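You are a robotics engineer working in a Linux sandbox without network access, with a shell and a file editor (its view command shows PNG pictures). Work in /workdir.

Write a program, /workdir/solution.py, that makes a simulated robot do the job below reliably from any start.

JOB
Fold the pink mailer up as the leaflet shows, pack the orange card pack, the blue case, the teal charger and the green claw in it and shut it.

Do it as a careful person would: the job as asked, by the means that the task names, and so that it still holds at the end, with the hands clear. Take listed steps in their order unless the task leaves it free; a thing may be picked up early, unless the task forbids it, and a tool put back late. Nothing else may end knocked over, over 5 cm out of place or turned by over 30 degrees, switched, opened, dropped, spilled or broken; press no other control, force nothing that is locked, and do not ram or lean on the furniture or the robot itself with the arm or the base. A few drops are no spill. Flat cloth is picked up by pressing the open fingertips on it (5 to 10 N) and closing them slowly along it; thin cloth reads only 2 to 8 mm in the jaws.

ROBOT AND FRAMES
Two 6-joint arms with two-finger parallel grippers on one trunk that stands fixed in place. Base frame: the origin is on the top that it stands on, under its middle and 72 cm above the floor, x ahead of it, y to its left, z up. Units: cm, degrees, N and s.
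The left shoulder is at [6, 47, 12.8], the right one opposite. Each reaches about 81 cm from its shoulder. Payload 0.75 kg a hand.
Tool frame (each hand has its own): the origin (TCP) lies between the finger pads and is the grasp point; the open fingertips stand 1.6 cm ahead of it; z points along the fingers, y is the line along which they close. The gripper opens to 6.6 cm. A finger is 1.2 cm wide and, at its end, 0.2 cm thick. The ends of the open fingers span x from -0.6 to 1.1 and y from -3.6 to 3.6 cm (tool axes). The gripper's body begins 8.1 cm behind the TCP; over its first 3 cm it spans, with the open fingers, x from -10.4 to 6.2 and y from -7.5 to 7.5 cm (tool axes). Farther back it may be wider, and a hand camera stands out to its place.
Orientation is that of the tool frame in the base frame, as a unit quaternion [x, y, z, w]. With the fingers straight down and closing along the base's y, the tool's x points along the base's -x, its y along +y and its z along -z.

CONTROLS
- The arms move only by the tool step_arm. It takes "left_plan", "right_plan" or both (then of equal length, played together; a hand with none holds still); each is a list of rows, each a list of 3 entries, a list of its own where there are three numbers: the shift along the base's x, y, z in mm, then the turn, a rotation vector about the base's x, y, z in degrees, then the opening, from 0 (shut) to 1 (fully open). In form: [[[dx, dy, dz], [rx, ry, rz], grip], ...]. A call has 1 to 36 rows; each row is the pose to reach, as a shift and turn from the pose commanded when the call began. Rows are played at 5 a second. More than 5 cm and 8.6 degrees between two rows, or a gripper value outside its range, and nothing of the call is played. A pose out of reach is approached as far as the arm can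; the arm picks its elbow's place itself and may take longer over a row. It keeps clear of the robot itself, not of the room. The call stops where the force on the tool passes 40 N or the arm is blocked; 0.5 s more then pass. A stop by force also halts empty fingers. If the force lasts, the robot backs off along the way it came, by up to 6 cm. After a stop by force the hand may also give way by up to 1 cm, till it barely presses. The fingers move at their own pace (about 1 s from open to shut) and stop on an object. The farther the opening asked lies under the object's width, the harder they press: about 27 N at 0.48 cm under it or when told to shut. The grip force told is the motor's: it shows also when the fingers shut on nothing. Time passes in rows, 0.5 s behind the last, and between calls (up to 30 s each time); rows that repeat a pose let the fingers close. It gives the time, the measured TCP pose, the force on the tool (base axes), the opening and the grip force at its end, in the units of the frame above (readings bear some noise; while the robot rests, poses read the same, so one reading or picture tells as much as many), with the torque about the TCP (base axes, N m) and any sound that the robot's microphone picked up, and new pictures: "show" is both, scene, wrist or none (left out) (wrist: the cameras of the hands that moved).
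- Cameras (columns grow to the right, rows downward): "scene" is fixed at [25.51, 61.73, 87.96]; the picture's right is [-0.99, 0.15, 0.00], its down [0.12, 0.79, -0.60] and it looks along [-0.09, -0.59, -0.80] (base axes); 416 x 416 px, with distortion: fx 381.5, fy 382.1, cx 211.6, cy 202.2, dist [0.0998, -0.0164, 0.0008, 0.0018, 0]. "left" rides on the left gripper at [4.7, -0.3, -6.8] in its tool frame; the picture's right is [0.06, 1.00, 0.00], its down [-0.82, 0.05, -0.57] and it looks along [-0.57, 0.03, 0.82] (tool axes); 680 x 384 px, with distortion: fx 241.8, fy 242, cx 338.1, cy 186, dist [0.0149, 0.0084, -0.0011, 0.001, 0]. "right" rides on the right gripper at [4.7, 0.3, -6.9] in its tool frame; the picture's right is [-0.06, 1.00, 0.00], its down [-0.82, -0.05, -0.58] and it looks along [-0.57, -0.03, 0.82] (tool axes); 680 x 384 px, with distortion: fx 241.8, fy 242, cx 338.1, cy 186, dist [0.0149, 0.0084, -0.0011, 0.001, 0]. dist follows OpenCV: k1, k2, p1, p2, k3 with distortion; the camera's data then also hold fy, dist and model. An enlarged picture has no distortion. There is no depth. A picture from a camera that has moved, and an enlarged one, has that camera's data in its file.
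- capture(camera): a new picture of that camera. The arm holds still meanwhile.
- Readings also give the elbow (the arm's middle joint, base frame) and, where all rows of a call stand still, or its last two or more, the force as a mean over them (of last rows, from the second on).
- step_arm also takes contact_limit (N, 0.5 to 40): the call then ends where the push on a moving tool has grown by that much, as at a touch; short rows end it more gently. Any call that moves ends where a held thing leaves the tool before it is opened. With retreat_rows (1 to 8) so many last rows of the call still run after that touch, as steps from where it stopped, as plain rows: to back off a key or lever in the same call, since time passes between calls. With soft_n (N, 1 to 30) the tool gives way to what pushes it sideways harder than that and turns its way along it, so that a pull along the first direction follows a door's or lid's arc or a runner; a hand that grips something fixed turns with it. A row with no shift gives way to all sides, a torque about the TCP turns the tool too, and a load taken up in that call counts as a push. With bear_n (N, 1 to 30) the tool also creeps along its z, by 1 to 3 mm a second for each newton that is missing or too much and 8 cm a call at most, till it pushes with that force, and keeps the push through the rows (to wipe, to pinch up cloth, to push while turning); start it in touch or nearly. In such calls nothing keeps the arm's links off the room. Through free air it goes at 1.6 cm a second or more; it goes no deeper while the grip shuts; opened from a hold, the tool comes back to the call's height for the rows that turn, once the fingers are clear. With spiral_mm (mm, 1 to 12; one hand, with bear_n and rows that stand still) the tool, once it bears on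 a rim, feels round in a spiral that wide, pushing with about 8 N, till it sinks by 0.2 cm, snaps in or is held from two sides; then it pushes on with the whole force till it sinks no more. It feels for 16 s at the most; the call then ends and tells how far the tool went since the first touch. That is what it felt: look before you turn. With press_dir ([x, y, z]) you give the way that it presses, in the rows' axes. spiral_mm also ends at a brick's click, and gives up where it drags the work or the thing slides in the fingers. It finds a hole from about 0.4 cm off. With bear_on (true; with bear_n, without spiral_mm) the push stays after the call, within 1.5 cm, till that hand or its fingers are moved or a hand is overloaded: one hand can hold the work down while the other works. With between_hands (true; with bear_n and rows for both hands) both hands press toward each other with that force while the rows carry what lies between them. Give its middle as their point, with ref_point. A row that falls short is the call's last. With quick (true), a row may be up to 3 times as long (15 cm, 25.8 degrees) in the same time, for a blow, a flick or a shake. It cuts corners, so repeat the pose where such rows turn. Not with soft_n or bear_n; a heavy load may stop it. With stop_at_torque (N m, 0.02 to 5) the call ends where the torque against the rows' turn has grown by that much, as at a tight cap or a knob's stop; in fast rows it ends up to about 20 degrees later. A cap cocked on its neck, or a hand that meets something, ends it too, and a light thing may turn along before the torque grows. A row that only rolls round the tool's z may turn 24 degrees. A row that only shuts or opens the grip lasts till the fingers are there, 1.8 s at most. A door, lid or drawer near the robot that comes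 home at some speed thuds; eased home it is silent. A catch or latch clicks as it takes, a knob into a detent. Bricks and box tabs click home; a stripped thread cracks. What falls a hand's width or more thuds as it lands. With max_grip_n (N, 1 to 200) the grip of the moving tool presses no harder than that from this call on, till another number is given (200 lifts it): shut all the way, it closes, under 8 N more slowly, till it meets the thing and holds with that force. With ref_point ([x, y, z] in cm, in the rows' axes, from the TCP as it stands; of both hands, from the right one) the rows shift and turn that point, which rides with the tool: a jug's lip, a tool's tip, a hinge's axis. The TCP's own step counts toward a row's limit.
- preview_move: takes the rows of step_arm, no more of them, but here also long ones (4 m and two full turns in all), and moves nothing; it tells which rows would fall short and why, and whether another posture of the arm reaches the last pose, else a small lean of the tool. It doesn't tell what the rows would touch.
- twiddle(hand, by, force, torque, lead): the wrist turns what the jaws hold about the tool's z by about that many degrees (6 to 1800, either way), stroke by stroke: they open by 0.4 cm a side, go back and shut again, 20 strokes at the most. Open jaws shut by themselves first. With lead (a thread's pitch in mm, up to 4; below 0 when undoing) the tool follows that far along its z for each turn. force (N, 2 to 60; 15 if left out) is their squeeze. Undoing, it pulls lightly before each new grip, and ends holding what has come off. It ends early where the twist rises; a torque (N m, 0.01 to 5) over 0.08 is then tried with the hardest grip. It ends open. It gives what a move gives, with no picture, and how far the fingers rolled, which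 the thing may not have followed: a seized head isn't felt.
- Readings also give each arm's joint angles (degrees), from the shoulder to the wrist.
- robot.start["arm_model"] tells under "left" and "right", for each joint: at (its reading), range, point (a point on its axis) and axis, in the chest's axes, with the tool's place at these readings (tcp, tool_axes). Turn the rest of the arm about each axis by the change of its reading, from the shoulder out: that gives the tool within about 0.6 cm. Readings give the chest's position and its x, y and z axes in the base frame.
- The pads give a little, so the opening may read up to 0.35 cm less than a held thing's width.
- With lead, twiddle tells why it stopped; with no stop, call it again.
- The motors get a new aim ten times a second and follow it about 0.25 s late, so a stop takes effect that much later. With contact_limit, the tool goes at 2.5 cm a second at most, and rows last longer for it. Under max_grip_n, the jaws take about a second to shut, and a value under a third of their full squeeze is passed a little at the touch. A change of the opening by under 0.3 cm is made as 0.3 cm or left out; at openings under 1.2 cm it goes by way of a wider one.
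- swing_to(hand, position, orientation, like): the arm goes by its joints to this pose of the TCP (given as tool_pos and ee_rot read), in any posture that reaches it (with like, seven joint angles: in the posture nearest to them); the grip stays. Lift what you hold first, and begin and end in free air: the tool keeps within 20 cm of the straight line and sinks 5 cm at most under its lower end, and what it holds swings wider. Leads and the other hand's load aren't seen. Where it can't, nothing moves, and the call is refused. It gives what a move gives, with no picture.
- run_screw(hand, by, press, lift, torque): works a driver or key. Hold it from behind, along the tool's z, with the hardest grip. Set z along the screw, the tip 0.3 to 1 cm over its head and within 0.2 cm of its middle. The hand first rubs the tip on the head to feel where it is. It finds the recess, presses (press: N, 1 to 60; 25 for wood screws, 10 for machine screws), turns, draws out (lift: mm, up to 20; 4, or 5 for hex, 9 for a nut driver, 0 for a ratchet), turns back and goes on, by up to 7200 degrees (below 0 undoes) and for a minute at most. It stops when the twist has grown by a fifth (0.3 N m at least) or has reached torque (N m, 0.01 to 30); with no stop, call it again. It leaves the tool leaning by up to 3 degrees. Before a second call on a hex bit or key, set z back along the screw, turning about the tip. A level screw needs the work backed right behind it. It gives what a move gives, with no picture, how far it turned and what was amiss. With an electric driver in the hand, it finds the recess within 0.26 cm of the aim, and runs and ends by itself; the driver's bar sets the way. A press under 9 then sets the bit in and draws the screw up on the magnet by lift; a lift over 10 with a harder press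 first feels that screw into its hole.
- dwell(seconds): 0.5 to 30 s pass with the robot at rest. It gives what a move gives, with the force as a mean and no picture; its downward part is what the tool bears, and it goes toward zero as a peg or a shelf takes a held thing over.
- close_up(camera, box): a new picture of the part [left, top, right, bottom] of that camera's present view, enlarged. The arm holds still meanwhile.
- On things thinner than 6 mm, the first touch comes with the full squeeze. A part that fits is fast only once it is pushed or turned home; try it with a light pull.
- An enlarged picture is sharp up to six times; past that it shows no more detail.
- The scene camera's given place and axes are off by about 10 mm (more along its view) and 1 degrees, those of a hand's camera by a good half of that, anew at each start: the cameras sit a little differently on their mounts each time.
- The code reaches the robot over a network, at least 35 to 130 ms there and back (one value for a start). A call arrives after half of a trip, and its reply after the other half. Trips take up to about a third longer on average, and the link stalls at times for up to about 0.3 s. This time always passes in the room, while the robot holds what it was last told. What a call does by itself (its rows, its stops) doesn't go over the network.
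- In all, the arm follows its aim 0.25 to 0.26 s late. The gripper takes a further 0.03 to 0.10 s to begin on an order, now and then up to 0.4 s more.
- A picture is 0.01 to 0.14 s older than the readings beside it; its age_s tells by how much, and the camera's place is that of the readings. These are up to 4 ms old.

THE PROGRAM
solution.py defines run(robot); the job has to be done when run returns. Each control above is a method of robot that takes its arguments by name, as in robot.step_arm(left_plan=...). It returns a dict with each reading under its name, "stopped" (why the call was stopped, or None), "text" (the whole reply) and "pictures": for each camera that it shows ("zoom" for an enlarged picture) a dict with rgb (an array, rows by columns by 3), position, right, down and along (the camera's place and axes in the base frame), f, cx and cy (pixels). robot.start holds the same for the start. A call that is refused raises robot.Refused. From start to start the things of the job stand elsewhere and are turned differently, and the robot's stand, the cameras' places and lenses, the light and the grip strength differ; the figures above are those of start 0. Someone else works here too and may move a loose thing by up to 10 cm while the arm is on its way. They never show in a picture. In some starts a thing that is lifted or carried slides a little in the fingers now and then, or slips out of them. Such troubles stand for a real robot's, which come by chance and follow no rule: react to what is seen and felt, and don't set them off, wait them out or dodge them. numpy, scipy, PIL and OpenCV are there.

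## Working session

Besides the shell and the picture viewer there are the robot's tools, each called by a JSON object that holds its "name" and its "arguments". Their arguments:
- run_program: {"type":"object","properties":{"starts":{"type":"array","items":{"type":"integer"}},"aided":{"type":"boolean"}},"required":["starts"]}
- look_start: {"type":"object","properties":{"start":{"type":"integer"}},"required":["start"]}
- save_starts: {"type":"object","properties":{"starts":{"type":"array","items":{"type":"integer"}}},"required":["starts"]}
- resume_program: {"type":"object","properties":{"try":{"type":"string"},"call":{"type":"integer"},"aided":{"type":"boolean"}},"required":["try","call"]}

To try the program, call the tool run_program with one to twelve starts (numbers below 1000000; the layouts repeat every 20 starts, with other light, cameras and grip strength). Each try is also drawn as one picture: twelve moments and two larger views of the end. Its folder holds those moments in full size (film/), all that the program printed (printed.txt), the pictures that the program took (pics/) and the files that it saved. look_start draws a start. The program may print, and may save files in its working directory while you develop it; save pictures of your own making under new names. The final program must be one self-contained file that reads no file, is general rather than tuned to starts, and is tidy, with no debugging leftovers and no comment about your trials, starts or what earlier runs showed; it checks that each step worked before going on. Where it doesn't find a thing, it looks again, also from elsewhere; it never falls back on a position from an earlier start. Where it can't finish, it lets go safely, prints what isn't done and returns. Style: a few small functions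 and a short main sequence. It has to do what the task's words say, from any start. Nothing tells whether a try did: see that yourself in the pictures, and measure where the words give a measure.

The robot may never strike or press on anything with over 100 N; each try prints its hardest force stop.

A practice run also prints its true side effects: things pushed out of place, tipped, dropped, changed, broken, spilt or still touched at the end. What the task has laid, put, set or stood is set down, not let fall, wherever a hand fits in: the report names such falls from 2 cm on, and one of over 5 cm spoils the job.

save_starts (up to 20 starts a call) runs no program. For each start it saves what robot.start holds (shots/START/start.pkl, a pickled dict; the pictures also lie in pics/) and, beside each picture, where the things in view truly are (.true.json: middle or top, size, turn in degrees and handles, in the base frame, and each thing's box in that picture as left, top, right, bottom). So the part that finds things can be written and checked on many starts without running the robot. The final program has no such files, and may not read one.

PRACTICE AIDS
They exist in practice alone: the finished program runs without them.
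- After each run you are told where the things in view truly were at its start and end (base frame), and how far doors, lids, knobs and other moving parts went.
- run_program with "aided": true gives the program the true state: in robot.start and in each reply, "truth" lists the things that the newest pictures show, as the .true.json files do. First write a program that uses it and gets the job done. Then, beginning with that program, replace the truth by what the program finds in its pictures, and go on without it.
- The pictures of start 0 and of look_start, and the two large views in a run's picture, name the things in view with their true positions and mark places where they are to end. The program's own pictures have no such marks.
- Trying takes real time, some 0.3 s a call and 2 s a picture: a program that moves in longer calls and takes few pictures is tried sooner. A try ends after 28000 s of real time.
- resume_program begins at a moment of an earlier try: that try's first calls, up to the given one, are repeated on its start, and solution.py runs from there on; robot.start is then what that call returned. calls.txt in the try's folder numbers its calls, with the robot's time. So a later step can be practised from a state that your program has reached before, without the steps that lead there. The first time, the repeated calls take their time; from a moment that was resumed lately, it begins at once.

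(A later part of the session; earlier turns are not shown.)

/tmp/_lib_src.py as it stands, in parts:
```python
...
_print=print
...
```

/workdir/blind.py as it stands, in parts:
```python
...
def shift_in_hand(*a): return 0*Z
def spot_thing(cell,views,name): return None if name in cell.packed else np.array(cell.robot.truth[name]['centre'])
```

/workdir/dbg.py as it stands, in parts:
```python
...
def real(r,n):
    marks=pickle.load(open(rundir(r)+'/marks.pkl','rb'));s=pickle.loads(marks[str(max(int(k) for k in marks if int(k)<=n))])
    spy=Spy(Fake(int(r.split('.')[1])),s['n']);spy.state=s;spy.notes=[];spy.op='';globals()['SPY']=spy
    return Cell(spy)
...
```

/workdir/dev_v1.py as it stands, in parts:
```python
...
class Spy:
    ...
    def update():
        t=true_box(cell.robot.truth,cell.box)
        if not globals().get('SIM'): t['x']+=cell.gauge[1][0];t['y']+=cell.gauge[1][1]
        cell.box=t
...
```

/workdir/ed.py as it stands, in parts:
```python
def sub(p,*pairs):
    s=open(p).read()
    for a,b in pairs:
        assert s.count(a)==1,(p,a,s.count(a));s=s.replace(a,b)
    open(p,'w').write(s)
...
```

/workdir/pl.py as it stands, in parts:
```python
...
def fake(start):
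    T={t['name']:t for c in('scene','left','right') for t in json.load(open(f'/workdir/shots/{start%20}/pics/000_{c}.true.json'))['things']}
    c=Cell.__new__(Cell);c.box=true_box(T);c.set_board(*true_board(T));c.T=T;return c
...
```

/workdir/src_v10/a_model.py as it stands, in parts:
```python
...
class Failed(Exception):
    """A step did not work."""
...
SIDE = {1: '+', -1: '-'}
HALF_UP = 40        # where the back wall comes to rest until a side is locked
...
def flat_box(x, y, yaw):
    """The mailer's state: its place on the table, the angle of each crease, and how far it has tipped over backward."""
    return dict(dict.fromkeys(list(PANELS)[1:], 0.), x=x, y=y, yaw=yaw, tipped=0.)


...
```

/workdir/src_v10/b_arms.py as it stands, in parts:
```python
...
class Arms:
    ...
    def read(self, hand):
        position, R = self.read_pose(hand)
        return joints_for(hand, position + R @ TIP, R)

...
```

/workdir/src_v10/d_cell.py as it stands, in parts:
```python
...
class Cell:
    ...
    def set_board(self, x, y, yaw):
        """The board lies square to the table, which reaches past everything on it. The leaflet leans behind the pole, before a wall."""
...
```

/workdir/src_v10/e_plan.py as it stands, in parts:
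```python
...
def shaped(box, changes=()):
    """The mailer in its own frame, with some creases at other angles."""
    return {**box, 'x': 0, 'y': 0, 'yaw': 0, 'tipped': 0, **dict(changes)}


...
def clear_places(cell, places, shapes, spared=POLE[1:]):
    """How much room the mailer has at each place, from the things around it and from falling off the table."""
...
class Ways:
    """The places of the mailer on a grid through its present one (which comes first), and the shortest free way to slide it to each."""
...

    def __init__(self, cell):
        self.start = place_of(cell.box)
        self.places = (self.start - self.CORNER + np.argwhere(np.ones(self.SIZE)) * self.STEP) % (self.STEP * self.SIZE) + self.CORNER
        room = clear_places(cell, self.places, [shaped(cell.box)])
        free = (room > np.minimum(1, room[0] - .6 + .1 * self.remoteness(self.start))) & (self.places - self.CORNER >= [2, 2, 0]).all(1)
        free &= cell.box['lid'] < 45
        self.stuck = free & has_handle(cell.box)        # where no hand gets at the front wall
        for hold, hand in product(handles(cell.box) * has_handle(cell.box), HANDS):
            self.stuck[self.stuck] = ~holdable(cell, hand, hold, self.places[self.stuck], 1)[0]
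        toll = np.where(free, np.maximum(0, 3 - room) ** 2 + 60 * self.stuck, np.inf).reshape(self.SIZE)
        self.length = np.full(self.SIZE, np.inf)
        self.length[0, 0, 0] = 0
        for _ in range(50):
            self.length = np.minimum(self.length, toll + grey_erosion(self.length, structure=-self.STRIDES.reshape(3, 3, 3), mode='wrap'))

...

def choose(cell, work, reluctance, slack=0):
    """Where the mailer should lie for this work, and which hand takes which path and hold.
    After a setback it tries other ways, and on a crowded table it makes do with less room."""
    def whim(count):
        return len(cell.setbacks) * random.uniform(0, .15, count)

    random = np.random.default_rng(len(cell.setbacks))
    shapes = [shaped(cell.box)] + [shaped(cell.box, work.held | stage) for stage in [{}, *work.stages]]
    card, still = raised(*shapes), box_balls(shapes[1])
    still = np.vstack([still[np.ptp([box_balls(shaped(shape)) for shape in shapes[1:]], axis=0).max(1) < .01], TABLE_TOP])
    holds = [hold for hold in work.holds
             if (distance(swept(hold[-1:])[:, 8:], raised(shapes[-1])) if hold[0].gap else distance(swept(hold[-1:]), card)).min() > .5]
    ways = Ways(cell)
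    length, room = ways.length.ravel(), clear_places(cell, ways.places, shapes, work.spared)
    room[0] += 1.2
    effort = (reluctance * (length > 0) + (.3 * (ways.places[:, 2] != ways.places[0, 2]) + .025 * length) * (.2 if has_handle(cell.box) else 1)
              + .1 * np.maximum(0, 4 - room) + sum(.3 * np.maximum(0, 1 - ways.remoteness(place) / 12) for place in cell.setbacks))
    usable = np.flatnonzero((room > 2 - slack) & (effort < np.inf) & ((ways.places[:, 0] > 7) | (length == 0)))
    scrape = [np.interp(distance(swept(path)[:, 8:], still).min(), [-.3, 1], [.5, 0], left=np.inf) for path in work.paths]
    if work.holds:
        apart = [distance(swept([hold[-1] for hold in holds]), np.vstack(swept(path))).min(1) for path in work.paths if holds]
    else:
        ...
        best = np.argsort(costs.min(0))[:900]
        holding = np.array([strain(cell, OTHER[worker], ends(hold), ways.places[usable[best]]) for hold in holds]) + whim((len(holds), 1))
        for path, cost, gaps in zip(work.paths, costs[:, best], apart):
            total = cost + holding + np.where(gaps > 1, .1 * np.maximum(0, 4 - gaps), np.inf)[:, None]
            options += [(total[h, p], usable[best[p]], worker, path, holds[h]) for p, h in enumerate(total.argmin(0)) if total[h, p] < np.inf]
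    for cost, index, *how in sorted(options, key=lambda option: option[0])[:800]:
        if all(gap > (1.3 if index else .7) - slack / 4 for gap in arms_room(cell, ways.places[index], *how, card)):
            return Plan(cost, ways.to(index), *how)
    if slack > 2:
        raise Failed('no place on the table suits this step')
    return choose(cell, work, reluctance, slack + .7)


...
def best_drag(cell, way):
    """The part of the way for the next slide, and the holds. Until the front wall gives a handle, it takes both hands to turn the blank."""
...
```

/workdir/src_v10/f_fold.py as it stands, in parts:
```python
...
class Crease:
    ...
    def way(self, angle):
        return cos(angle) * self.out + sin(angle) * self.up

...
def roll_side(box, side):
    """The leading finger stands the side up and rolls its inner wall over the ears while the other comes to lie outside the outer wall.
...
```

View /workdir/runs/058_start204/film.png

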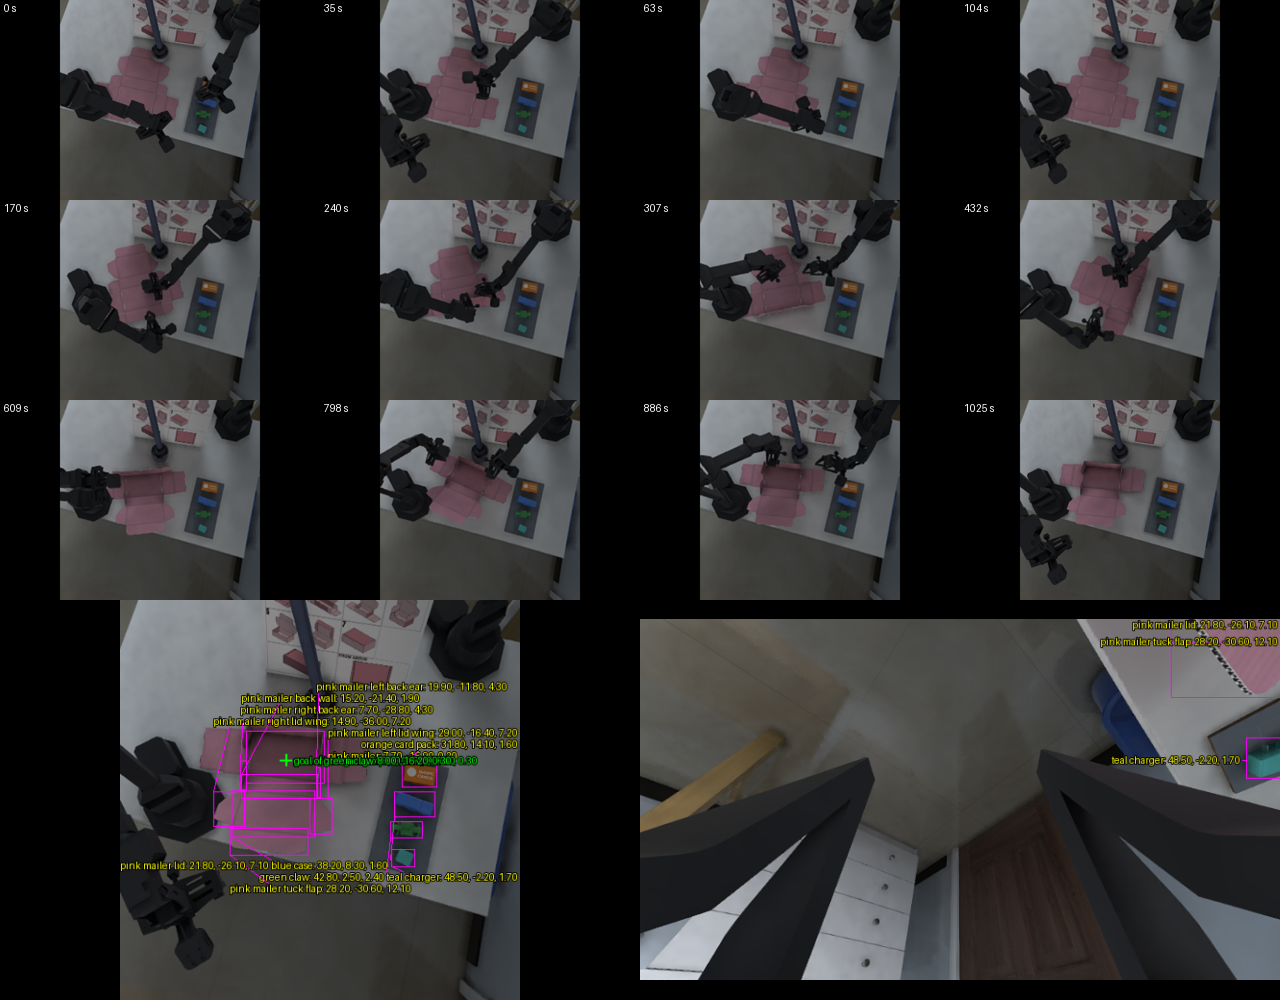

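```bash
cd /workdir && sed -n 40,70p dbg.py; cat > t42.py <<'E'
exec(open('/workdir/dbg.py').read())
cell=real('57.416',99)
for board in [(40,6,-45),(39,5,-46),(39,6,-44)]:
  cell.set_board(*board)
  for dx,dy in (0,0),(-.8,0),(0,.8),(0,-.8):
    cell.box=flat_box(7.7+dx,-15.9+dy,-126)|{'front':87,'front ear+':77,'front ear-':88,'back':33,'back ear+':90,'back ear-':90,'outer-':17}
    w=Ways(cell);n=np.isfinite(w.length).sum()
    room=clear_places(cell,w.places[:1],[shaped(cell.box)])
    try: p=choose(cell,roll_side(cell.box,-1),.4);r=(round(p.cost,2),p.way[-1],len(p.way))
    except Failed as f: r=f
    _print(board,dx,dy,'room',room,'reach',n,'stuck',w.stuck.sum(),r)
E
time python3 t42.py
```

```text
def breakdown(cell,work,n=8):
    """best candidates by region, with what blocks them"""
    global arms_room
    old=arms_room;seen={}
    def spy(cell,place,worker,path,hold,card):
        key=worker,round(place[2]/40)
        if key not in seen and len(seen)<n:
            r=list(old(cell,place,worker,path,hold,card));seen[key]=1;o=''
            for h,p in (worker,path),(OTHER[worker],ends(hold)):
                if p: q=qs(cell,h,p,place);k=awkwardness(np.radians(q)).argmax();o+=' %s %.1f %s'%(h[0],strain(cell,h,p,place[None])[0],q[k].round().astype(int))
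            _print(place.round(),'p',[i for i,q in enumerate(work.paths) if q is path],o,np.round(r,1))
        return old(cell,place,worker,path,hold,card)
    arms_room=spy
    try:
        p=choose(cell,work,.4);_print('plan %.2f'%p.cost,p.way[-1]);seen.clear();list(spy(cell,p.way[-1],*p[2:],raised(shaped(cell.box))))
    except Failed as f: _print(f)
    arms_room=old
(40, 6, -45) 0 0 room [2.4] reach 365 stuck 5 no place on the table suits this step
(40, 6, -45) -0.8 0 room [1.93] reach 350 stuck 3 no place on the table suits this step
(40, 6, -45) 0 0.8 room [3.05] reach 379 stuck 2 no place on the table suits this step
(40, 6, -45) 0 -0.8 room [1.76] reach 344 stuck 3 no place on the table suits this step
(39, 5, -46) 0 0 room [2.4] reach 264 stuck 6 no place on the table suits this step
(39, 5, -46) -0.8 0 room [1.93] reach 272 stuck 2 no place on the table suits this step
(39, 5, -46) 0 0.8 room [3.05] reach 289 stuck 1 no place on the table suits this step
(39, 5, -46) 0 -0.8 room [1.76] reach 271 stuck 2 no place on the table suits this step
(39, 6, -44) 0 0 room [2.4] reach 333 stuck 5 no place on the table suits this step
(39, 6, -44) -0.8 0 room [1.93] reach 330 stuck 3 no place on the table suits this step
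(39, 6, -44) 0 0.8 room [3.05] reach 320 stuck 1 no place on the table suits this step
(39, 6, -44) 0 -0.8 room [1.76] reach 324 stuck 2 no place on the table suits this step
real	1m59.826s
user	2m2.192s
sys	0m6.329s
```

```bash
cd /workdir && cat > t42.py <<'E'
exec(open('/workdir/dbg.py').read())
cell=real('57.416',99)
cell.set_board(40,6,-45)
old=clear_places
for o,bonus in (0,0),(17,0),(17,.5),(17,1),(17,1.5):
    cell.box=flat_box(7.7,-15.9,-126)|{'front':87,'front ear+':79,'front ear-':88,'back':33,'back ear+':90,'back ear-':90,'outer-':o}
    clear_places=lambda c,p,s,*a:old(c,p,s,*a)+(bonus if len(s)==1 else 0)
    w=Ways(cell);ok=np.isfinite(w.length).ravel()
    _print(o,bonus,'reach',ok.sum(),np.unique(w.places[ok,2]).astype(int))
    for side in SIDE:
        try: p=choose(cell,roll_side(cell.box|{'outer'+SIDE[side]:15},side),.4);r=(round(p.cost,2),p.way[-1],len(p.way),p.worker)
        except Failed as f: r=f
        _print('  ',side,r)
E
time python3 t42.py
```

```text
0 0 reach 837 [-146 -136 -126 -116 -106  -96  -86  -76  -66  -56  -46  -36  -26  -16   -6    4   14   24   34   44   54   64   74   84   94  104  114  124  134  144  154  164  174]
   1 (np.float64(2.61), array([ 25.7, -13.9, 114. ]), 53, 'left')
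   -1 no place on the table suits this step
17 0 reach 365 [-166 -156 -146 -136 -126 -116 -106  -96  -86  -76  -66  -56  -46  -36  -26  -16   -6    4   14]
   1 no place on the table suits this step
   -1 no place on the table suits this step
17 0.5 reach 738 [-176 -166 -156 -146 -136 -126 -116 -106  -96  -86  -76  -66  -56  -46  -36  -26  -16   -6    4   14   24   84   94  104  114  124  134  144  154  164  174]
   1 (np.float64(2.4), array([  25.7,  -13.9, -246. ]), 27, 'left')
   -1 (np.float64(2.28), array([  27.7,  -11.9, -246. ]), 27, 'right')
17 1 reach 965 [-176 -166 -156 -146 -136 -126 -116 -106  -96  -86  -76  -66  -56  -46  -36  -26  -16   -6    4   14   24   84   94  104  114  124  134  144  154  164  174]
   1 (np.float64(2.37), array([  25.7,  -13.9, -246. ]), 25, 'left')
   -1 (np.float64(2.24), array([  27.7,  -11.9, -246. ]), 25, 'right')
17 1.5 reach 1522 [-176 -166 -156 -146 -136 -126 -116 -106  -96  -86  -76  -66  -56  -46  -36  -26  -16   -6    4   14   24   34   54   64   74   84   94  104  114  124  134  144  154  164  174]
   1 (np.float64(2.36), array([  25.7,  -13.9, -246. ]), 25, 'left')
   -1 (np.float64(1.53), array([  27.7,   -9.9, -246. ]), 25, 'right')
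real	1m17.684s
user	1m19.992s
sys	0m2.659s
```

```bash
cd /workdir && python3 - <<'E'
from ed import *
sub('src/e_plan.py',
('''    def __init__(self, cell):
        self.start = place_of''','''    def __init__(self, cell, margin):
        self.start = place_of'''),
('np.minimum(1, room[0] - .6 +','np.minimum(margin, room[0] + margin - 1.6 +'),
('''def choose(cell, work, reluctance, slack=0):
    """Where the mailer should lie for this work, and which hand takes which path and hold.
    After a setback it tries other ways, and on a crowded table it makes do with less room."""
''','''def best_plan(cell, work, ways, reluctance, slack):
    """Where the mailer should lie for this work, and which hand takes which path and hold; or None. After a setback it tries others."""
'''),
('''    ways = Ways(cell)
    length, room''','''    length, room'''),
('''    if slack > 2:
        raise Failed('no place on the table suits this step')
    return choose(cell, work, reluctance, slack + .7)
''','''    return None


def choose(cell, work, reluctance):
    """The plan for this work. On a crowded table it makes do with less room, first at the place and then on the way there."""
    for margin in 1, .4, -.3:
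        ways = Ways(cell, margin)
        for slack in 0, .7, 1.4, 2.1:
            if plan := best_plan(cell, work, ways, reluctance, slack):
                return plan
    raise Failed('no place on the table suits this step')
'''))
E
grep -n "Ways(" src/*.py; python3 build.py; cat blind.py; cat > t42.py <<'E'
exec(open('/workdir/dbg.py').read())
cell=real('57.416',99)
for board,d in ((40,6,-45),0),((39,5,-46),-.8):
    cell.set_board(*board)
    cell.box=flat_box(7.7,-15.9+d,-126)|{'front':87,'front ear+':79,'front ear-':88,'back':33,'back ear+':90,'back ear-':90,'outer-':17}
    for rel in .4,.8,1.2,2,3,5,9:
        p=choose(cell,roll_side(cell.box,-1),rel)
        if len(p.way)<2: _print('ready',p.cost);break
        way,holds=best_drag(cell,p.way)
        _print(p.way[-1],way[-1],*holds,clear_places(cell,way,[shaped(cell.box)]).min())
        cell.box.update(zip(('x','y','yaw'),way[-1]))
E
time python3 t42.py
```

```text
src/e_plan.py:204:        ways = Ways(cell, margin)
# replaces the seeing by the truth of my own simulators
def _survey(cell):
    cell.box=true_box(cell.robot.truth);cell.set_board(*true_board(cell.robot.truth));cell.park(RIGHT,LEFT);compare(cell,'survey')
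    if globals().get('BOX'):
        cell.locked=[n+SIDE[s] for s in SIDE if is_rolled(cell.box,s) and not BOX.get('unlocked') for n in('outer','top','inner','front ear','back ear')];cell.packed=list(THINGS)*bool(BOX.get('packed'))
survey=_survey
Cell.picture=Cell.close_up=lambda s,c:None
def see_mailer(views,box,*a): return true_box(SPY.truth,box) if SIM else box
def support(*a): return 500
def see_thing(cell,view,name): t=cell.robot.truth[name];return np.array([*t['centre'][:2],t['yaw']+90*(name[0]=='t')])
CARRIED=[]
@wrap
def carry(old,cell,name,*a):
    h=old(cell,name,*a);CARRIED.append(name);return h
def lies_inside(cell,view,name): return name in CARRIED if not SIM else ground(cell,see_thing(cell,view,name))==CARD
def shift_in_hand(*a): return 0*Z
def spot_thing(cell,views,name): return None if name in cell.packed else np.array(cell.robot.truth[name]['centre'])
[  27.7  -11.9 -246. ] [   9.08  -12.02 -136.61] right 2.3954463
[  27.08  -12.02 -246.61] [  14.96  -10.02 -176.61] left 0.42729655
[  26.96  -12.02 -246.61] [  26.96  -12.02 -246.61] right 0.6699773
ready 1.3075476547851193
[  25.7  -14.7 -256. ] [   9.7   -11.44 -146.  ] right 1.04505
[  27.7    -9.44 -236.  ] [  27.7    -9.44 -236.  ] right -0.1672723
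ready 1.7226862633520446
real	1m24.219s
user	1m24.233s
sys	0m6.584s
```

```bash
cd /workdir && python3 - <<'E'
from ed import *
sub('src/e_plan.py',
('''it makes do with less room, first at the place and then on the way there."""
    for margin in 1, .4, -.3:
''','''it makes do with less room at the place, and after setbacks also on the way there."""
    for margin in (1, .4, -.3)[:1 + len(cell.setbacks)]:
'''))
E
python3 build.py; cp -r src src_v11; head -12 lib.py
mkdir -p stress; cat > noisy.py <<'E'
exec(open('/workdir/fake.py').read().split("if __name__")[0])
rng=np.random.default_rng(int(sys.argv[1]))
_tb=true_board
def true_board(t): return np.array(_tb(t))+rng.normal(0,[.5,.5,1])
BACK=rng.uniform(31,44)
@wrap
def look(old,cell):
    b=cell.box
    for k,s in ('x',.5),('y',.5),('yaw',2): b[k]+=rng.normal(0,s)
    if b['back']==HALF_UP: b['back']=BACK
    old(cell)
exec("if __name__"+open('/workdir/fake.py').read().split("if __name__")[1])
E
cat > stress.sh <<'E'
export OMP_NUM_THREADS=1 OPENBLAS_NUM_THREADS=1
printf '%s\n' "$@" | xargs -P2 -n1 nice python3 /workdir/noisy.py >> /workdir/stress/out.txt 2>&1
E
nohup bash stress.sh 1004 1019 1009 1014 1016 1005 1024 1039 1029 1034 1036 1025 1044 1059 1002 1003 1001 1006 1007 1011 1013 1017 1018 1000 1008 1010 1012 1015 1064 1079 1049 1054 >/dev/null 2>&1 &
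```

```text
"""offline access to the program's functions and to runs"""
import build,glob,json
_src=build.src+open('/workdir/dev.py').read();open('/tmp/_lib_src.py','w').write(_src)
exec(compile(_src,'/tmp/_lib_src.py','exec'))
from build import rundir
def loadlog(a): return pickle.load(open(rundir(a)+'/log.pkl','rb'))
def loadviews(a,only=None,white={}):
    d=rundir(a);arms=Arms.__new__(Arms);out=[]
    L=loadlog(a);files=sorted((f for f in glob.glob(d+'/pics/*.png') if '/000_' not in f),key=lambda f:int(f.split('/')[-1].split('_')[0]));k=len(files)-sum(len(e['pictures']) for e in L[1:]);truth={}
    for e in L:
        if 'left_tool_pos' in e: arms.reading=e
        for t in e.get('truth',[]): truth[t['name']]=t
```

{"name": "run_program", "arguments": {"starts": [204,244,249,254,256,259,261,262,264,265,277,278]}}

```text
start 204: the program ran to its end; ended at 1949 s after 754 calls; force stops 0; side effects: none; picture: runs/059_start204/film.png
truly, at the start (base frame, cm): pink mailer middle [17.2, -26.0, 0.2], turned 48.0 degrees; orange card pack middle [31.8, 14.1, 1.6], turned 49.0 degrees; pink mailer inside top [16.9, -25.8, 0.3], turned 48.0 degrees; blue case middle [38.2, 8.3, 1.6], turned 39.0 degrees; teal charger middle [48.5, -2.2, 1.7], turned 125.0 degrees; green claw middle [42.8, 2.5, 2.4], turned 53.0 degrees; small work board middle [40.0, 6.0, 0.3], turned 45.0 degrees; pink mailer right front ear middle [33.5, -22.5, 0.2], turned to -0.0 degrees (shut 90.0, open 0.0); pink mailer right outer wall middle [26.6, -15.6, 0.2], turned to 0.0 degrees (shut 90.0, open 0.0); pink mailer right wall top middle [29.0, -13.1, 0.2], turned to 0.0 degrees (shut 90.0, open 0.0); pink mailer right inner wall middle [31.3, -10.5, 0.2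], turned to 0.0 degrees (shut 90.0, open 0.0); pink mailer front wall middle [24.5, -32.6, 0.2], turned to 0.0 degrees (shut 90.0, open 0.0); pink mailer right back ear middle [19.1, -9.5, 0.2], turned to 0.0 degrees (shut 90.0, open 0.0); pink mailer right lid wing middle [10.8, -3.9, 0.2], turned to 0.0 degrees (shut 90.0, open 0.0); pink mailer back wall middle [10.0, -19.4, 0.2], turned to -0.0 degrees (shut 90.0, open 0.0); pink mailer left front ear middle [15.4, -42.5, 0.2], turned to -0.0 degrees (shut 90.0, open 0.0)
truly, at the end (base frame, cm): pink mailer middle [31.3, -19.4, 0.2], turned 40.0 degrees; pink mailer inside top [31.1, -19.1, 0.3], turned 40.0 degrees; pink mailer left front ear middle [25.6, -29.0, 3.2], turned to 89.6 degrees (shut 90.0, open 0.0); pink mailer left wall top middle [23.2, -26.1, 6.5], turned to 85.7 degrees (shut 90.0, open 0.0); pink mailer front wall middle [35.6, -24.6, 3.3], turned to 89.2 degrees (shut 90.0, open 0.0); pink mailer left lid wing middle [23.9, -25.6, 3.9], turned to 90.4 degrees (shut 90.0, open 0.0); pink mailer tuck flap middle [35.4, -24.3, 3.2], turned to 88.8 degrees (shut 90.0, open 0.0); pink mailer left outer wall middle [23.0, -26.3, 3.3], turned to 89.6 degrees (shut 90.0, open 0.0); pink mailer left inner wall middle [23.5, -25.9, 3.4], turned to 93.6 degrees (shut 90.0, open 0.0); pink mailer lid middle [31.3, -19.4, 6.2], turned to 90.8 degrees (shut 90.0, open 0.0); pink mailer right front ear middle [41.8, -15.5, 3.2], turned to 89.6 degrees (shut 90.0, open 0.0); pink mailer right wall top middle [39.4, -12.7, 6.5], turned to 90.1 degrees (shut 90.0, open 0.0); pink mailer back wall middle [27.1, -14.3, 3.3], turned to 91.2 degrees (shut 90.0, open 0.0); pink mailer right lid wing middle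 [38.8, -13.3, 3.9], turned to 92.3 degrees (shut 90.0, open 0.0); pink mailer right inner wall middle [39.1, -12.9, 3.3], turned to 89.2 degrees (shut 90.0, open 0.0); pink mailer right outer wall middle [39.7, -12.5, 3.3], turned to 89.6 degrees (shut 90.0, open 0.0)
truly, parts that move: pink mailer right front ear turns from 90 (shut) to 0 (open) degrees: -0 at the start, -26.9 to 153 on the way, 89.6 at the end; pink mailer right outer wall turns from 90 (shut) to 0 (open) degrees: 0 at the start, -0.1 to 90.3 on the way, 89.6 at the end; pink mailer right wall top turns from 90 (shut) to 0 (open) degrees: 0 at the start, -0.2 to 94.3 on the way, 90.1 at the end; pink mailer right inner wall turns from 90 (shut) to 0 (open) degrees: 0 at the start, 0 to 111.4 on the way, 89.2 at the end; pink mailer front wall turns from 90 (shut) to 0 (open) degrees: 0 at the start, 0 to 146.1 on the way, 89.2 at the end; pink mailer right back ear turns from 90 (shut) to 0 (open) degrees: 0 at the start, 0 to 152.4 on the way, 89.6 at the end; pink mailer right lid wing turns from 90 (shut) to 0 (open) degrees: 0 at the start, 0 to 157.8 on the way, 92.3 at the end; pink mailer back wall turns from 90 (shut) to 0 (open) degrees: -0 at the start, -0 to 91.2 on the way, 91.2 at the end

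start 244: the program ran to its end; ended at 1785 s after 711 calls; force stops 0; side effects: none; picture: runs/059_start244/film.png
truly, at the start (base frame, cm): pink mailer middle [17.2, -26.0, 0.2], turned 48.0 degrees; orange card pack middle [31.8, 14.1, 1.6], turned 49.0 degrees; pink mailer inside top [16.9, -25.8, 0.3], turned 48.0 degrees; blue case middle [38.2, 8.3, 1.6], turned 39.0 degrees; teal charger middle [48.5, -2.2, 1.7], turned 125.0 degrees; green claw middle [42.8, 2.5, 2.4], turned 53.0 degrees; small work board middle [40.0, 6.0, 0.3], turned 45.0 degrees; pink mailer right front ear middle [33.5, -22.5, 0.2], turned to -0.0 degrees (shut 90.0, open 0.0); pink mailer right inner wall middle [31.3, -10.5, 0.2], turned to 0.0 degrees (shut 90.0, open 0.0); pink mailer front wall middle [24.5, -32.6, 0.2], turned to 0.0 degrees (shut 90.0, open 0.0); pink mailer right wall top middle [29.0, -13.1, 0.2], turned to 0.0 degrees (shut 90.0, open 0.0); pink mailer right outer wall middle [26.6, -15.6, 0.2], turned to 0.0 degrees (shut 90.0, open 0.0); pink mailer right back ear middle [19.1, -9.5, 0.2], turned to 0.0 degrees (shut 90.0, open 0.0); pink mailer right lid wing middle [10.8, -3.9, 0.2], turned to 0.0 degrees (shut 90.0, open 0.0); pink mailer left front ear middle [15.4, -42.5, 0.2], turned to -0.0 degrees (shut 90.0, open 0.0); pink mailer back wall middle [10.0, -19.4, 0.2], turned to -0.0 degrees (shut 90.0, open 0.0)
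truly, at the end (base frame, cm): pink mailer middle [31.0, -20.0, 0.2], turned 40.0 degrees; pink mailer inside top [30.7, -19.7, 0.3], turned 40.0 degrees; pink mailer left front ear middle [25.2, -29.6, 3.2], turned to 89.6 degrees (shut 90.0, open 0.0); pink mailer left wall top middle [22.8, -26.7, 6.5], turned to 88.6 degrees (shut 90.0, open 0.0); pink mailer front wall middle [35.2, -25.2, 3.3], turned to 89.2 degrees (shut 90.0, open 0.0); pink mailer left lid wing middle [23.5, -26.3, 3.9], turned to 89.1 degrees (shut 90.0, open 0.0); pink mailer tuck flap middle [35.0, -25.0, 3.2], turned to 88.8 degrees (shut 90.0, open 0.0); pink mailer left outer wall middle [22.6, -27.0, 3.3], turned to 89.6 degrees (shut 90.0, open 0.0); pink mailer left inner wall middle [23.1, -26.5, 3.4], turned to 90.7 degrees (shut 90.0, open 0.0); pink mailer lid middle [30.9, -20.0, 6.2], turned to 90.8 degrees (shut 90.0, open 0.0); pink mailer right wall top middle [39.1, -13.3, 6.5], turned to 89.1 degrees (shut 90.0, open 0.0); pink mailer back wall middle [26.8, -15.0, 3.3], turned to 91.2 degrees (shut 90.0, open 0.0); pink mailer right lid wing middle [38.4, -13.9, 3.9], turned to 90.6 degrees (shut 90.0, open 0.0); pink mailer right inner wall middle [38.8, -13.6, 3.4], turned to 90.2 degrees (shut 90.0, open 0.0); pink mailer right outer wall middle [39.3, -13.1, 3.3], turned to 89.6 degrees (shut 90.0, open 0.0)
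truly, parts that move: pink mailer right front ear turns from 90 (shut) to 0 (open) degrees: -0 at the start, -27.2 to 155.6 on the way, 89.6 at the end; pink mailer right inner wall turns from 90 (shut) to 0 (open) degrees: 0 at the start, 0 to 108.8 on the way, 90.2 at the end; pink mailer front wall turns from 90 (shut) to 0 (open) degrees: 0 at the start, 0 to 146.2 on the way, 89.2 at the end; pink mailer right wall top turns from 90 (shut) to 0 (open) degrees: 0 at the start, -0.2 to 99.2 on the way, 89.1 at the end; pink mailer right outer wall turns from 90 (shut) to 0 (open) degrees: 0 at the start, -0.1 to 90.4 on the way, 89.6 at the end; pink mailer right back ear turns from 90 (shut) to 0 (open) degrees: 0 at the start, 0 to 152.2 on the way, 89.6 at the end; pink mailer right lid wing turns from 90 (shut) to 0 (open) degrees: 0 at the start, 0 to 159.7 on the way, 90.6 at the end; pink mailer left front ear turns from 90 (shut) to 0 (open) degrees: -0 at the start, -27.2 to 146.1 on the way, 89.6 at the end

start 249: the program ran to its end; ended at 2186 s after 818 calls; force stops 0; side effects: none; picture: runs/059_start249/film.png
truly, at the start (base frame, cm): pink mailer middle [14.2, -24.0, 0.2], turned 58.0 degrees; orange card pack middle [31.8, 14.1, 1.6], turned 49.0 degrees; pink mailer inside top [13.9, -23.8, 0.3], turned 58.0 degrees; blue case middle [38.2, 8.3, 1.6], turned 39.0 degrees; teal charger middle [48.5, -2.2, 1.7], turned 125.0 degrees; green claw middle [42.8, 2.5, 2.4], turned 53.0 degrees; small work board middle [40.0, 6.0, 0.3], turned 45.0 degrees; pink mailer right inner wall middle [25.3, -6.2, 0.2], turned to 0.0 degrees (shut 90.0, open 0.0); pink mailer right front ear middle [29.6, -17.6, 0.2], turned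 to -0.0 degrees (shut 90.0, open 0.0); pink mailer right wall top middle [23.5, -9.1, 0.2], turned to 0.0 degrees (shut 90.0, open 0.0); pink mailer front wall middle [22.5, -29.1, 0.2], turned to 0.0 degrees (shut 90.0, open 0.0); pink mailer right outer wall middle [21.6, -12.1, 0.2], turned to 0.0 degrees (shut 90.0, open 0.0); pink mailer right back ear middle [13.2, -7.4, 0.2], turned to 0.0 degrees (shut 90.0, open 0.0); pink mailer back wall middle [5.9, -18.8, 0.2], turned to -0.0 degrees (shut 90.0, open 0.0); pink mailer left front ear middle [15.3, -40.5, 0.2], turned to -0.0 degrees (shut 90.0, open 0.0); pink mailer left outer wall middle [6.8, -35.9, 0.2], turned to 0.0 degrees (shut 90.0, open 0.0)
truly, at the end (base frame, cm): pink mailer middle [33.0, -20.0, 0.2], turned 47.0 degrees; pink mailer inside top [32.7, -19.7, 0.3], turned 47.0 degrees; pink mailer left wall top middle [25.8, -27.6, 6.4], turned to 91.1 degrees (shut 90.0, open 0.0); pink mailer left front ear middle [28.5, -30.2, 3.2], turned to 89.6 degrees (shut 90.0, open 0.0); pink mailer left lid wing middle [26.3, -27.1, 3.9], turned to 89.1 degrees (shut 90.0, open 0.0); pink mailer left outer wall middle [25.5, -27.9, 3.3], turned to 89.6 degrees (shut 90.0, open 0.0); pink mailer left inner wall middle [26.0, -27.3, 3.3], turned to 88.3 degrees (shut 90.0, open 0.0); pink mailer front wall middle [37.8, -24.6, 3.3], turned to 89.2 degrees (shut 90.0, open 0.0); pink mailer tuck flap middle [37.6, -24.4, 3.2], turned to 88.8 degrees (shut 90.0, open 0.0); pink mailer lid middle [33.0, -20.0, 6.2], turned to 90.8 degrees (shut 90.0, open 0.0); pink mailer back wall middle [28.2, -15.5, 3.3], turned to 91.2 degrees (shut 90.0, open 0.0); pink mailer right wall top middle [40.2, -12.3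, 6.5], turned to 83.1 degrees (shut 90.0, open 0.0); pink mailer right lid wing middle [39.7, -13.0, 3.9], turned to 89.7 degrees (shut 90.0, open 0.0); pink mailer right inner wall middle [39.9, -12.6, 3.4], turned to 96.2 degrees (shut 90.0, open 0.0); pink mailer right outer wall middle [40.4, -12.1, 3.3], turned to 89.6 degrees (shut 90.0, open 0.0)
truly, parts that move: pink mailer right inner wall turns from 90 (shut) to 0 (open) degrees: 0 at the start, 0 to 111.1 on the way, 96.2 at the end; pink mailer right front ear turns from 90 (shut) to 0 (open) degrees: -0 at the start, -27.8 to 154.2 on the way, 89.6 at the end; pink mailer right wall top turns from 90 (shut) to 0 (open) degrees: 0 at the start, -0.2 to 99 on the way, 83.1 at the end; pink mailer front wall turns from 90 (shut) to 0 (open) degrees: 0 at the start, 0 to 146.4 on the way, 89.2 at the end; pink mailer right outer wall turns from 90 (shut) to 0 (open) degrees: 0 at the start, 0 to 90.4 on the way, 89.6 at the end; pink mailer right back ear turns from 90 (shut) to 0 (open) degrees: 0 at the start, 0 to 148.5 on the way, 89.6 at the end; pink mailer back wall turns from 90 (shut) to 0 (open) degrees: -0 at the start, -0 to 91.2 on the way, 91.2 at the end; pink mailer left front ear turns from 90 (shut) to 0 (open) degrees: -0 at the start, -27.8 to 155.3 on the way, 89.6 at the end

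start 254: the program ran to its end; ended at 911 s after 384 calls; force stops 0; side effects: none; picture: runs/059_start254/film.png
truly, at the start (base frame, cm): pink mailer middle [13.9, -18.8, 0.2], turned 49.0 degrees; orange card pack middle [31.8, 14.1, 1.6], turned 49.0 degrees; blue case middle [38.2, 8.3, 1.6], turned 39.0 degrees; teal charger middle [48.5, -2.2, 1.7], turned 125.0 degrees; green claw middle [42.8, 2.5, 2.4], turned 53.0 degrees; small work board middle [40.0, 6.0, 0.3], turned 45.0 degrees; pink mailer right inner wall middle [27.6, -3.0, 0.2], turned to 0.0 degrees (shut 90.0, open 0.0); pink mailer right wall top middle [25.3, -5.6, 0.2], turned to 0.0 degrees (shut 90.0, open 0.0); pink mailer right front ear middle [30.0, -15.0, 0.2], turned to -0.0 degrees (shut 90.0, open 0.0); pink mailer right outer wall middle [23.0, -8.2, 0.2], turned to 0.0 degrees (shut 90.0, open 0.0); pink mailer front wall middle [21.2, -25.2, 0.2], turned to 0.0 degrees (shut 90.0, open 0.0); pink mailer right lid wing middle [6.9, 3.1, 0.2], turned to 0.0 degrees (shut 90.0, open 0.0); pink mailer back wall middle [6.4, -12.4, 0.2], turned to -0.0 degrees (shut 90.0, open 0.0); pink mailer left front ear middle [12.3, -35.3, 0.2], turned to -0.0 degrees (shut 90.0, open 0.0); pink mailer left outer wall middle [4.7, -29.4, 0.2], turned to 0.0 degrees (shut 90.0, open 0.0); pink mailer left wall top middle [2.4, -32.0, 0.2], turned to 0.0 degrees (shut 90.0, open 0.0)
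truly, at the end (base frame, cm): pink mailer middle [21.5, -19.7, 0.2], turned 113.0 degrees; orange card pack middle [31.8, 14.1, 1.6], turned 49.0 degrees; pink mailer inside top [21.1, -19.8, 0.3], turned 113.0 degrees; blue case middle [38.2, 8.3, 1.6], turned 39.0 degrees; teal charger middle [48.5, -2.2, 1.7], turned 125.0 degrees; green claw middle [42.8, 2.5, 2.4], turned 53.0 degrees; pink mailer left inner wall middle [29.5, -39.0, 0.2], turned to 0.0 degrees (shut 90.0, open 0.0); pink mailer left wall top middle [28.2, -35.8, 0.2], turned to -0.0 degrees (shut 90.0, open 0.0); pink mailer left outer wall middle [26.8, -32.6, 0.2], turned to 0.0 degrees (shut 90.0, open 0.0); pink mailer left front ear middle [35.4, -28.5, 1.2], turned to 0.0 degrees (shut 90.0, open 0.0); pink mailer left back ear middle [17.7, -35.8, 0.2], turned to 0.1 degrees (shut 90.0, open 0.0); pink mailer left lid wing middle [8.0, -38.3, 0.2], turned to 0.4 degrees (shut 90.0, open 0.0); pink mailer front wall middle [30.3, -16.0, 1.2], turned to 19.2 degrees (shut 90.0, open 0.0); pink mailer back wall middle [12.4, -23.4, 0.2], turned to 0.0 degrees (shut 90.0, open 0.0); pink mailer lid middle [3.5, -27.1, 0.2], turned to -0.0 degrees (shut 90.0, open 0.0)
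truly, parts that move: pink mailer right inner wall turns from 90 (shut) to 0 (open) degrees: 0 at the start, 0 to 0.3 on the way, 0 at the end; pink mailer right wall top turns from 90 (shut) to 0 (open) degrees: 0 at the start, -0.3 to 0 on the way, -0 at the end; pink mailer right front ear turns from 90 (shut) to 0 (open) degrees: -0 at the start, -0 to -0 on the way, 0 at the end; pink mailer right outer wall turns from 90 (shut) to 0 (open) degrees: 0 at the start, 0 to 0.8 on the way, 0 at the end; pink mailer front wall turns from 90 (shut) to 0 (open) degrees: 0 at the start, 0 to 19.6 on the way, 19.2 at the end; pink mailer right lid wing turns from 90 (shut) to 0 (open) degrees: 0 at the start, 0 to 0.3 on the way, 0.3 at the end; pink mailer back wall turns from 90 (shut) to 0 (open) degrees: -0 at the start, -0.1 to -0 on the way, 0 at the end; pink mailer left front ear turns from 90 (shut) to 0 (open) degrees: -0 at the start, -0 to -0 on the way, 0 at the end
folding the front: the mailer has moved
folding the front: the mailer has moved
folding the front: the mailer has moved
folding the front: the mailer has moved
folding the front: the mailer has moved
folding the front: the mailer has moved
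folding the front: the mailer has moved
folding the front: the mailer has moved
Stopped: folding the front did not work. Not done: fold the mailer, pack the orange card pack, pack the blue case, pack the teal charger, pack the green claw, shut the mailer.

start 256: the program ran to its end; ended at 1050 s after 453 calls; force stops 2, the hardest at 40 N; side effects: none; picture: runs/059_start256/film.png
truly, at the start (base frame, cm): pink mailer middle [15.1, -21.4, 0.2], turned 37.0 degrees; orange card pack middle [31.8, 14.1, 1.6], turned 49.0 degrees; pink mailer inside top [14.9, -21.1, 0.3], turned 37.0 degrees; blue case middle [38.2, 8.3, 1.6], turned 39.0 degrees; teal charger middle [48.5, -2.2, 1.7], turned 125.0 degrees; green claw middle [42.8, 2.5, 2.4], turned 53.0 degrees; small work board middle [40.0, 6.0, 0.3], turned 45.0 degrees; pink mailer right front ear middle [31.7, -20.9, 0.2], turned to -0.0 degrees (shut 90.0, open 0.0); pink mailer right inner wall middle [31.8, -8.7, 0.2], turned to 0.0 degrees (shut 90.0, open 0.0); pink mailer right back ear middle [20.0, -5.5, 0.2], turned to 0.0 degrees (shut 90.0, open 0.0); pink mailer right wall top middle [29.0, -10.8, 0.2], turned to 0.0 degrees (shut 90.0, open 0.0); pink mailer right outer wall middle [26.3, -12.9, 0.2], turned to 0.0 degrees (shut 90.0, open 0.0); pink mailer front wall middle [21.1, -29.2, 0.2], turned to 0.0 degrees (shut 90.0, open 0.0); pink mailer right lid wing middle [12.8, 1.5, 0.2], turned to 0.0 degrees (shut 90.0, open 0.0); pink mailer back wall middle [9.2, -13.6, 0.2], turned to -0.0 degrees (shut 90.0, open 0.0); pink mailer left front ear middle [10.3, -37.3, 0.2], turned to -0.0 degrees (shut 90.0, open 0.0)
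truly, at the end (base frame, cm): pink mailer middle [26.1, -16.6, 1.9], turned 116.0 degrees; orange card pack middle [31.8, 14.1, 1.6], turned 49.0 degrees; pink mailer inside top [25.8, -16.7, 2.0], turned 116.0 degrees; blue case middle [38.2, 8.3, 1.6], turned 39.0 degrees; teal charger middle [48.5, -2.2, 1.7], turned 125.0 degrees; green claw middle [42.8, 2.5, 2.4], turned 53.0 degrees; pink mailer left inner wall middle [35.3, -35.4, 2.0], turned to -0.0 degrees (shut 90.0, open 0.0); pink mailer left wall top middle [33.8, -32.3, 2.0], turned to -0.1 degrees (shut 90.0, open 0.0); pink mailer left front ear middle [33.9, -24.6, 6.8], turned to 88.4 degrees (shut 90.0, open 0.0); pink mailer left outer wall middle [32.3, -29.2, 2.0], turned to 0.0 degrees (shut 90.0, open 0.0); pink mailer left back ear middle [22.3, -30.1, 3.3], turned to 90.0 degrees (shut 90.0, open 0.0); pink mailer left lid wing middle [14.0, -35.9, 0.3], turned to 0.2 degrees (shut 90.0, open 0.0); pink mailer front wall middle [31.9, -13.7, 6.8], turned to 74.3 degrees (shut 90.0, open 0.0); pink mailer back wall middle [17.5, -20.7, 0.2], turned to 16.9 degrees (shut 90.0, open 0.0); pink mailer lid middle [8.9, -24.9, 0.3], turned to -2.0 degrees (shut 90.0, open 0.0); pink mailer tuck flap middle [0.5, -29.0, 0.2], turned to -0.1 degrees (shut 90.0, open 0.0)
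truly, parts that move: pink mailer right front ear turns from 90 (shut) to 0 (open) degrees: -0 at the start, -65.5 to 153.2 on the way, 89.6 at the end; pink mailer right inner wall turns from 90 (shut) to 0 (open) degrees: 0 at the start, 0 to 110.6 on the way, 62.7 at the end; pink mailer right back ear turns from 90 (shut) to 0 (open) degrees: 0 at the start, 0 to 151.5 on the way, 85.6 at the end; pink mailer right wall top turns from 90 (shut) to 0 (open) degrees: 0 at the start, -0.3 to 78.6 on the way, 47.5 at the end; pink mailer right outer wall turns from 90 (shut) to 0 (open) degrees: 0 at the start, 0 to 90 on the way, 46.3 at the end; pink mailer front wall turns from 90 (shut) to 0 (open) degrees: 0 at the start, 0 to 157.3 on the way, 74.3 at the end; pink mailer right lid wing turns from 90 (shut) to 0 (open) degrees: 0 at the start, 0 to 0.4 on the way, 0.3 at the end; pink mailer back wall turns from 90 (shut) to 0 (open) degrees: -0 at the start, -0.1 to 88.4 on the way, 16.9 at the end
folding the front: stopped in row 2 (left hand): the force on the tool passed its limit at 40 N (the readings are from after the stop); the commanded pose is now the measured one
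locking a side: stopped in row 4 (right hand): the force on the tool passed its limit at 40 N (the readings are from after the stop); the commanded pose is now the measured one
locking a side: the mailer cannot be made out
Stopped: the mailer cannot be made out. Not done: fold the mailer, pack the orange card pack, pack the blue case, pack the teal charger, pack the green claw, shut the mailer.

start 259: the program ran to its end; ended at 2683 s after 964 calls; force stops 1, the hardest at 40 N; side effects: none; picture: runs/059_start259/film.png
truly, at the start (base frame, cm): pink mailer middle [12.6, -27.7, 0.2], turned 59.0 degrees; orange card pack middle [12.7, 21.9, 1.6], turned 50.0 degrees; blue case middle [19.2, 16.2, 1.6], turned 40.0 degrees; teal charger middle [29.8, 5.9, 1.7], turned 126.0 degrees; green claw middle [24.0, 10.5, 2.4], turned 54.0 degrees; small work board middle [21.0, 13.9, 0.3], turned 46.0 degrees; pink mailer right front ear middle [27.8, -21.1, 0.2], turned to -0.0 degrees (shut 90.0, open 0.0); pink mailer front wall middle [21.0, -32.7, 0.2], turned to 0.0 degrees (shut 90.0, open 0.0); pink mailer right inner wall middle [23.3, -9.8, 0.2], turned to 0.0 degrees (shut 90.0, open 0.0); pink mailer right wall top middle [21.6, -12.7, 0.2], turned to 0.0 degrees (shut 90.0, open 0.0); pink mailer right outer wall middle [19.8, -15.7, 0.2], turned to 0.0 degrees (shut 90.0, open 0.0); pink mailer left front ear middle [14.0, -44.2, 0.2], turned to -0.0 degrees (shut 90.0, open 0.0); pink mailer right back ear middle [11.2, -11.2, 0.2], turned to 0.0 degrees (shut 90.0, open 0.0); pink mailer left outer wall middle [5.4, -39.7, 0.2], turned to 0.0 degrees (shut 90.0, open 0.0); pink mailer back wall middle [4.2, -22.7, 0.2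], turned to -0.0 degrees (shut 90.0, open 0.0); pink mailer right lid wing middle [2.0, -7.3, 0.2], turned to 0.0 degrees (shut 90.0, open 0.0)
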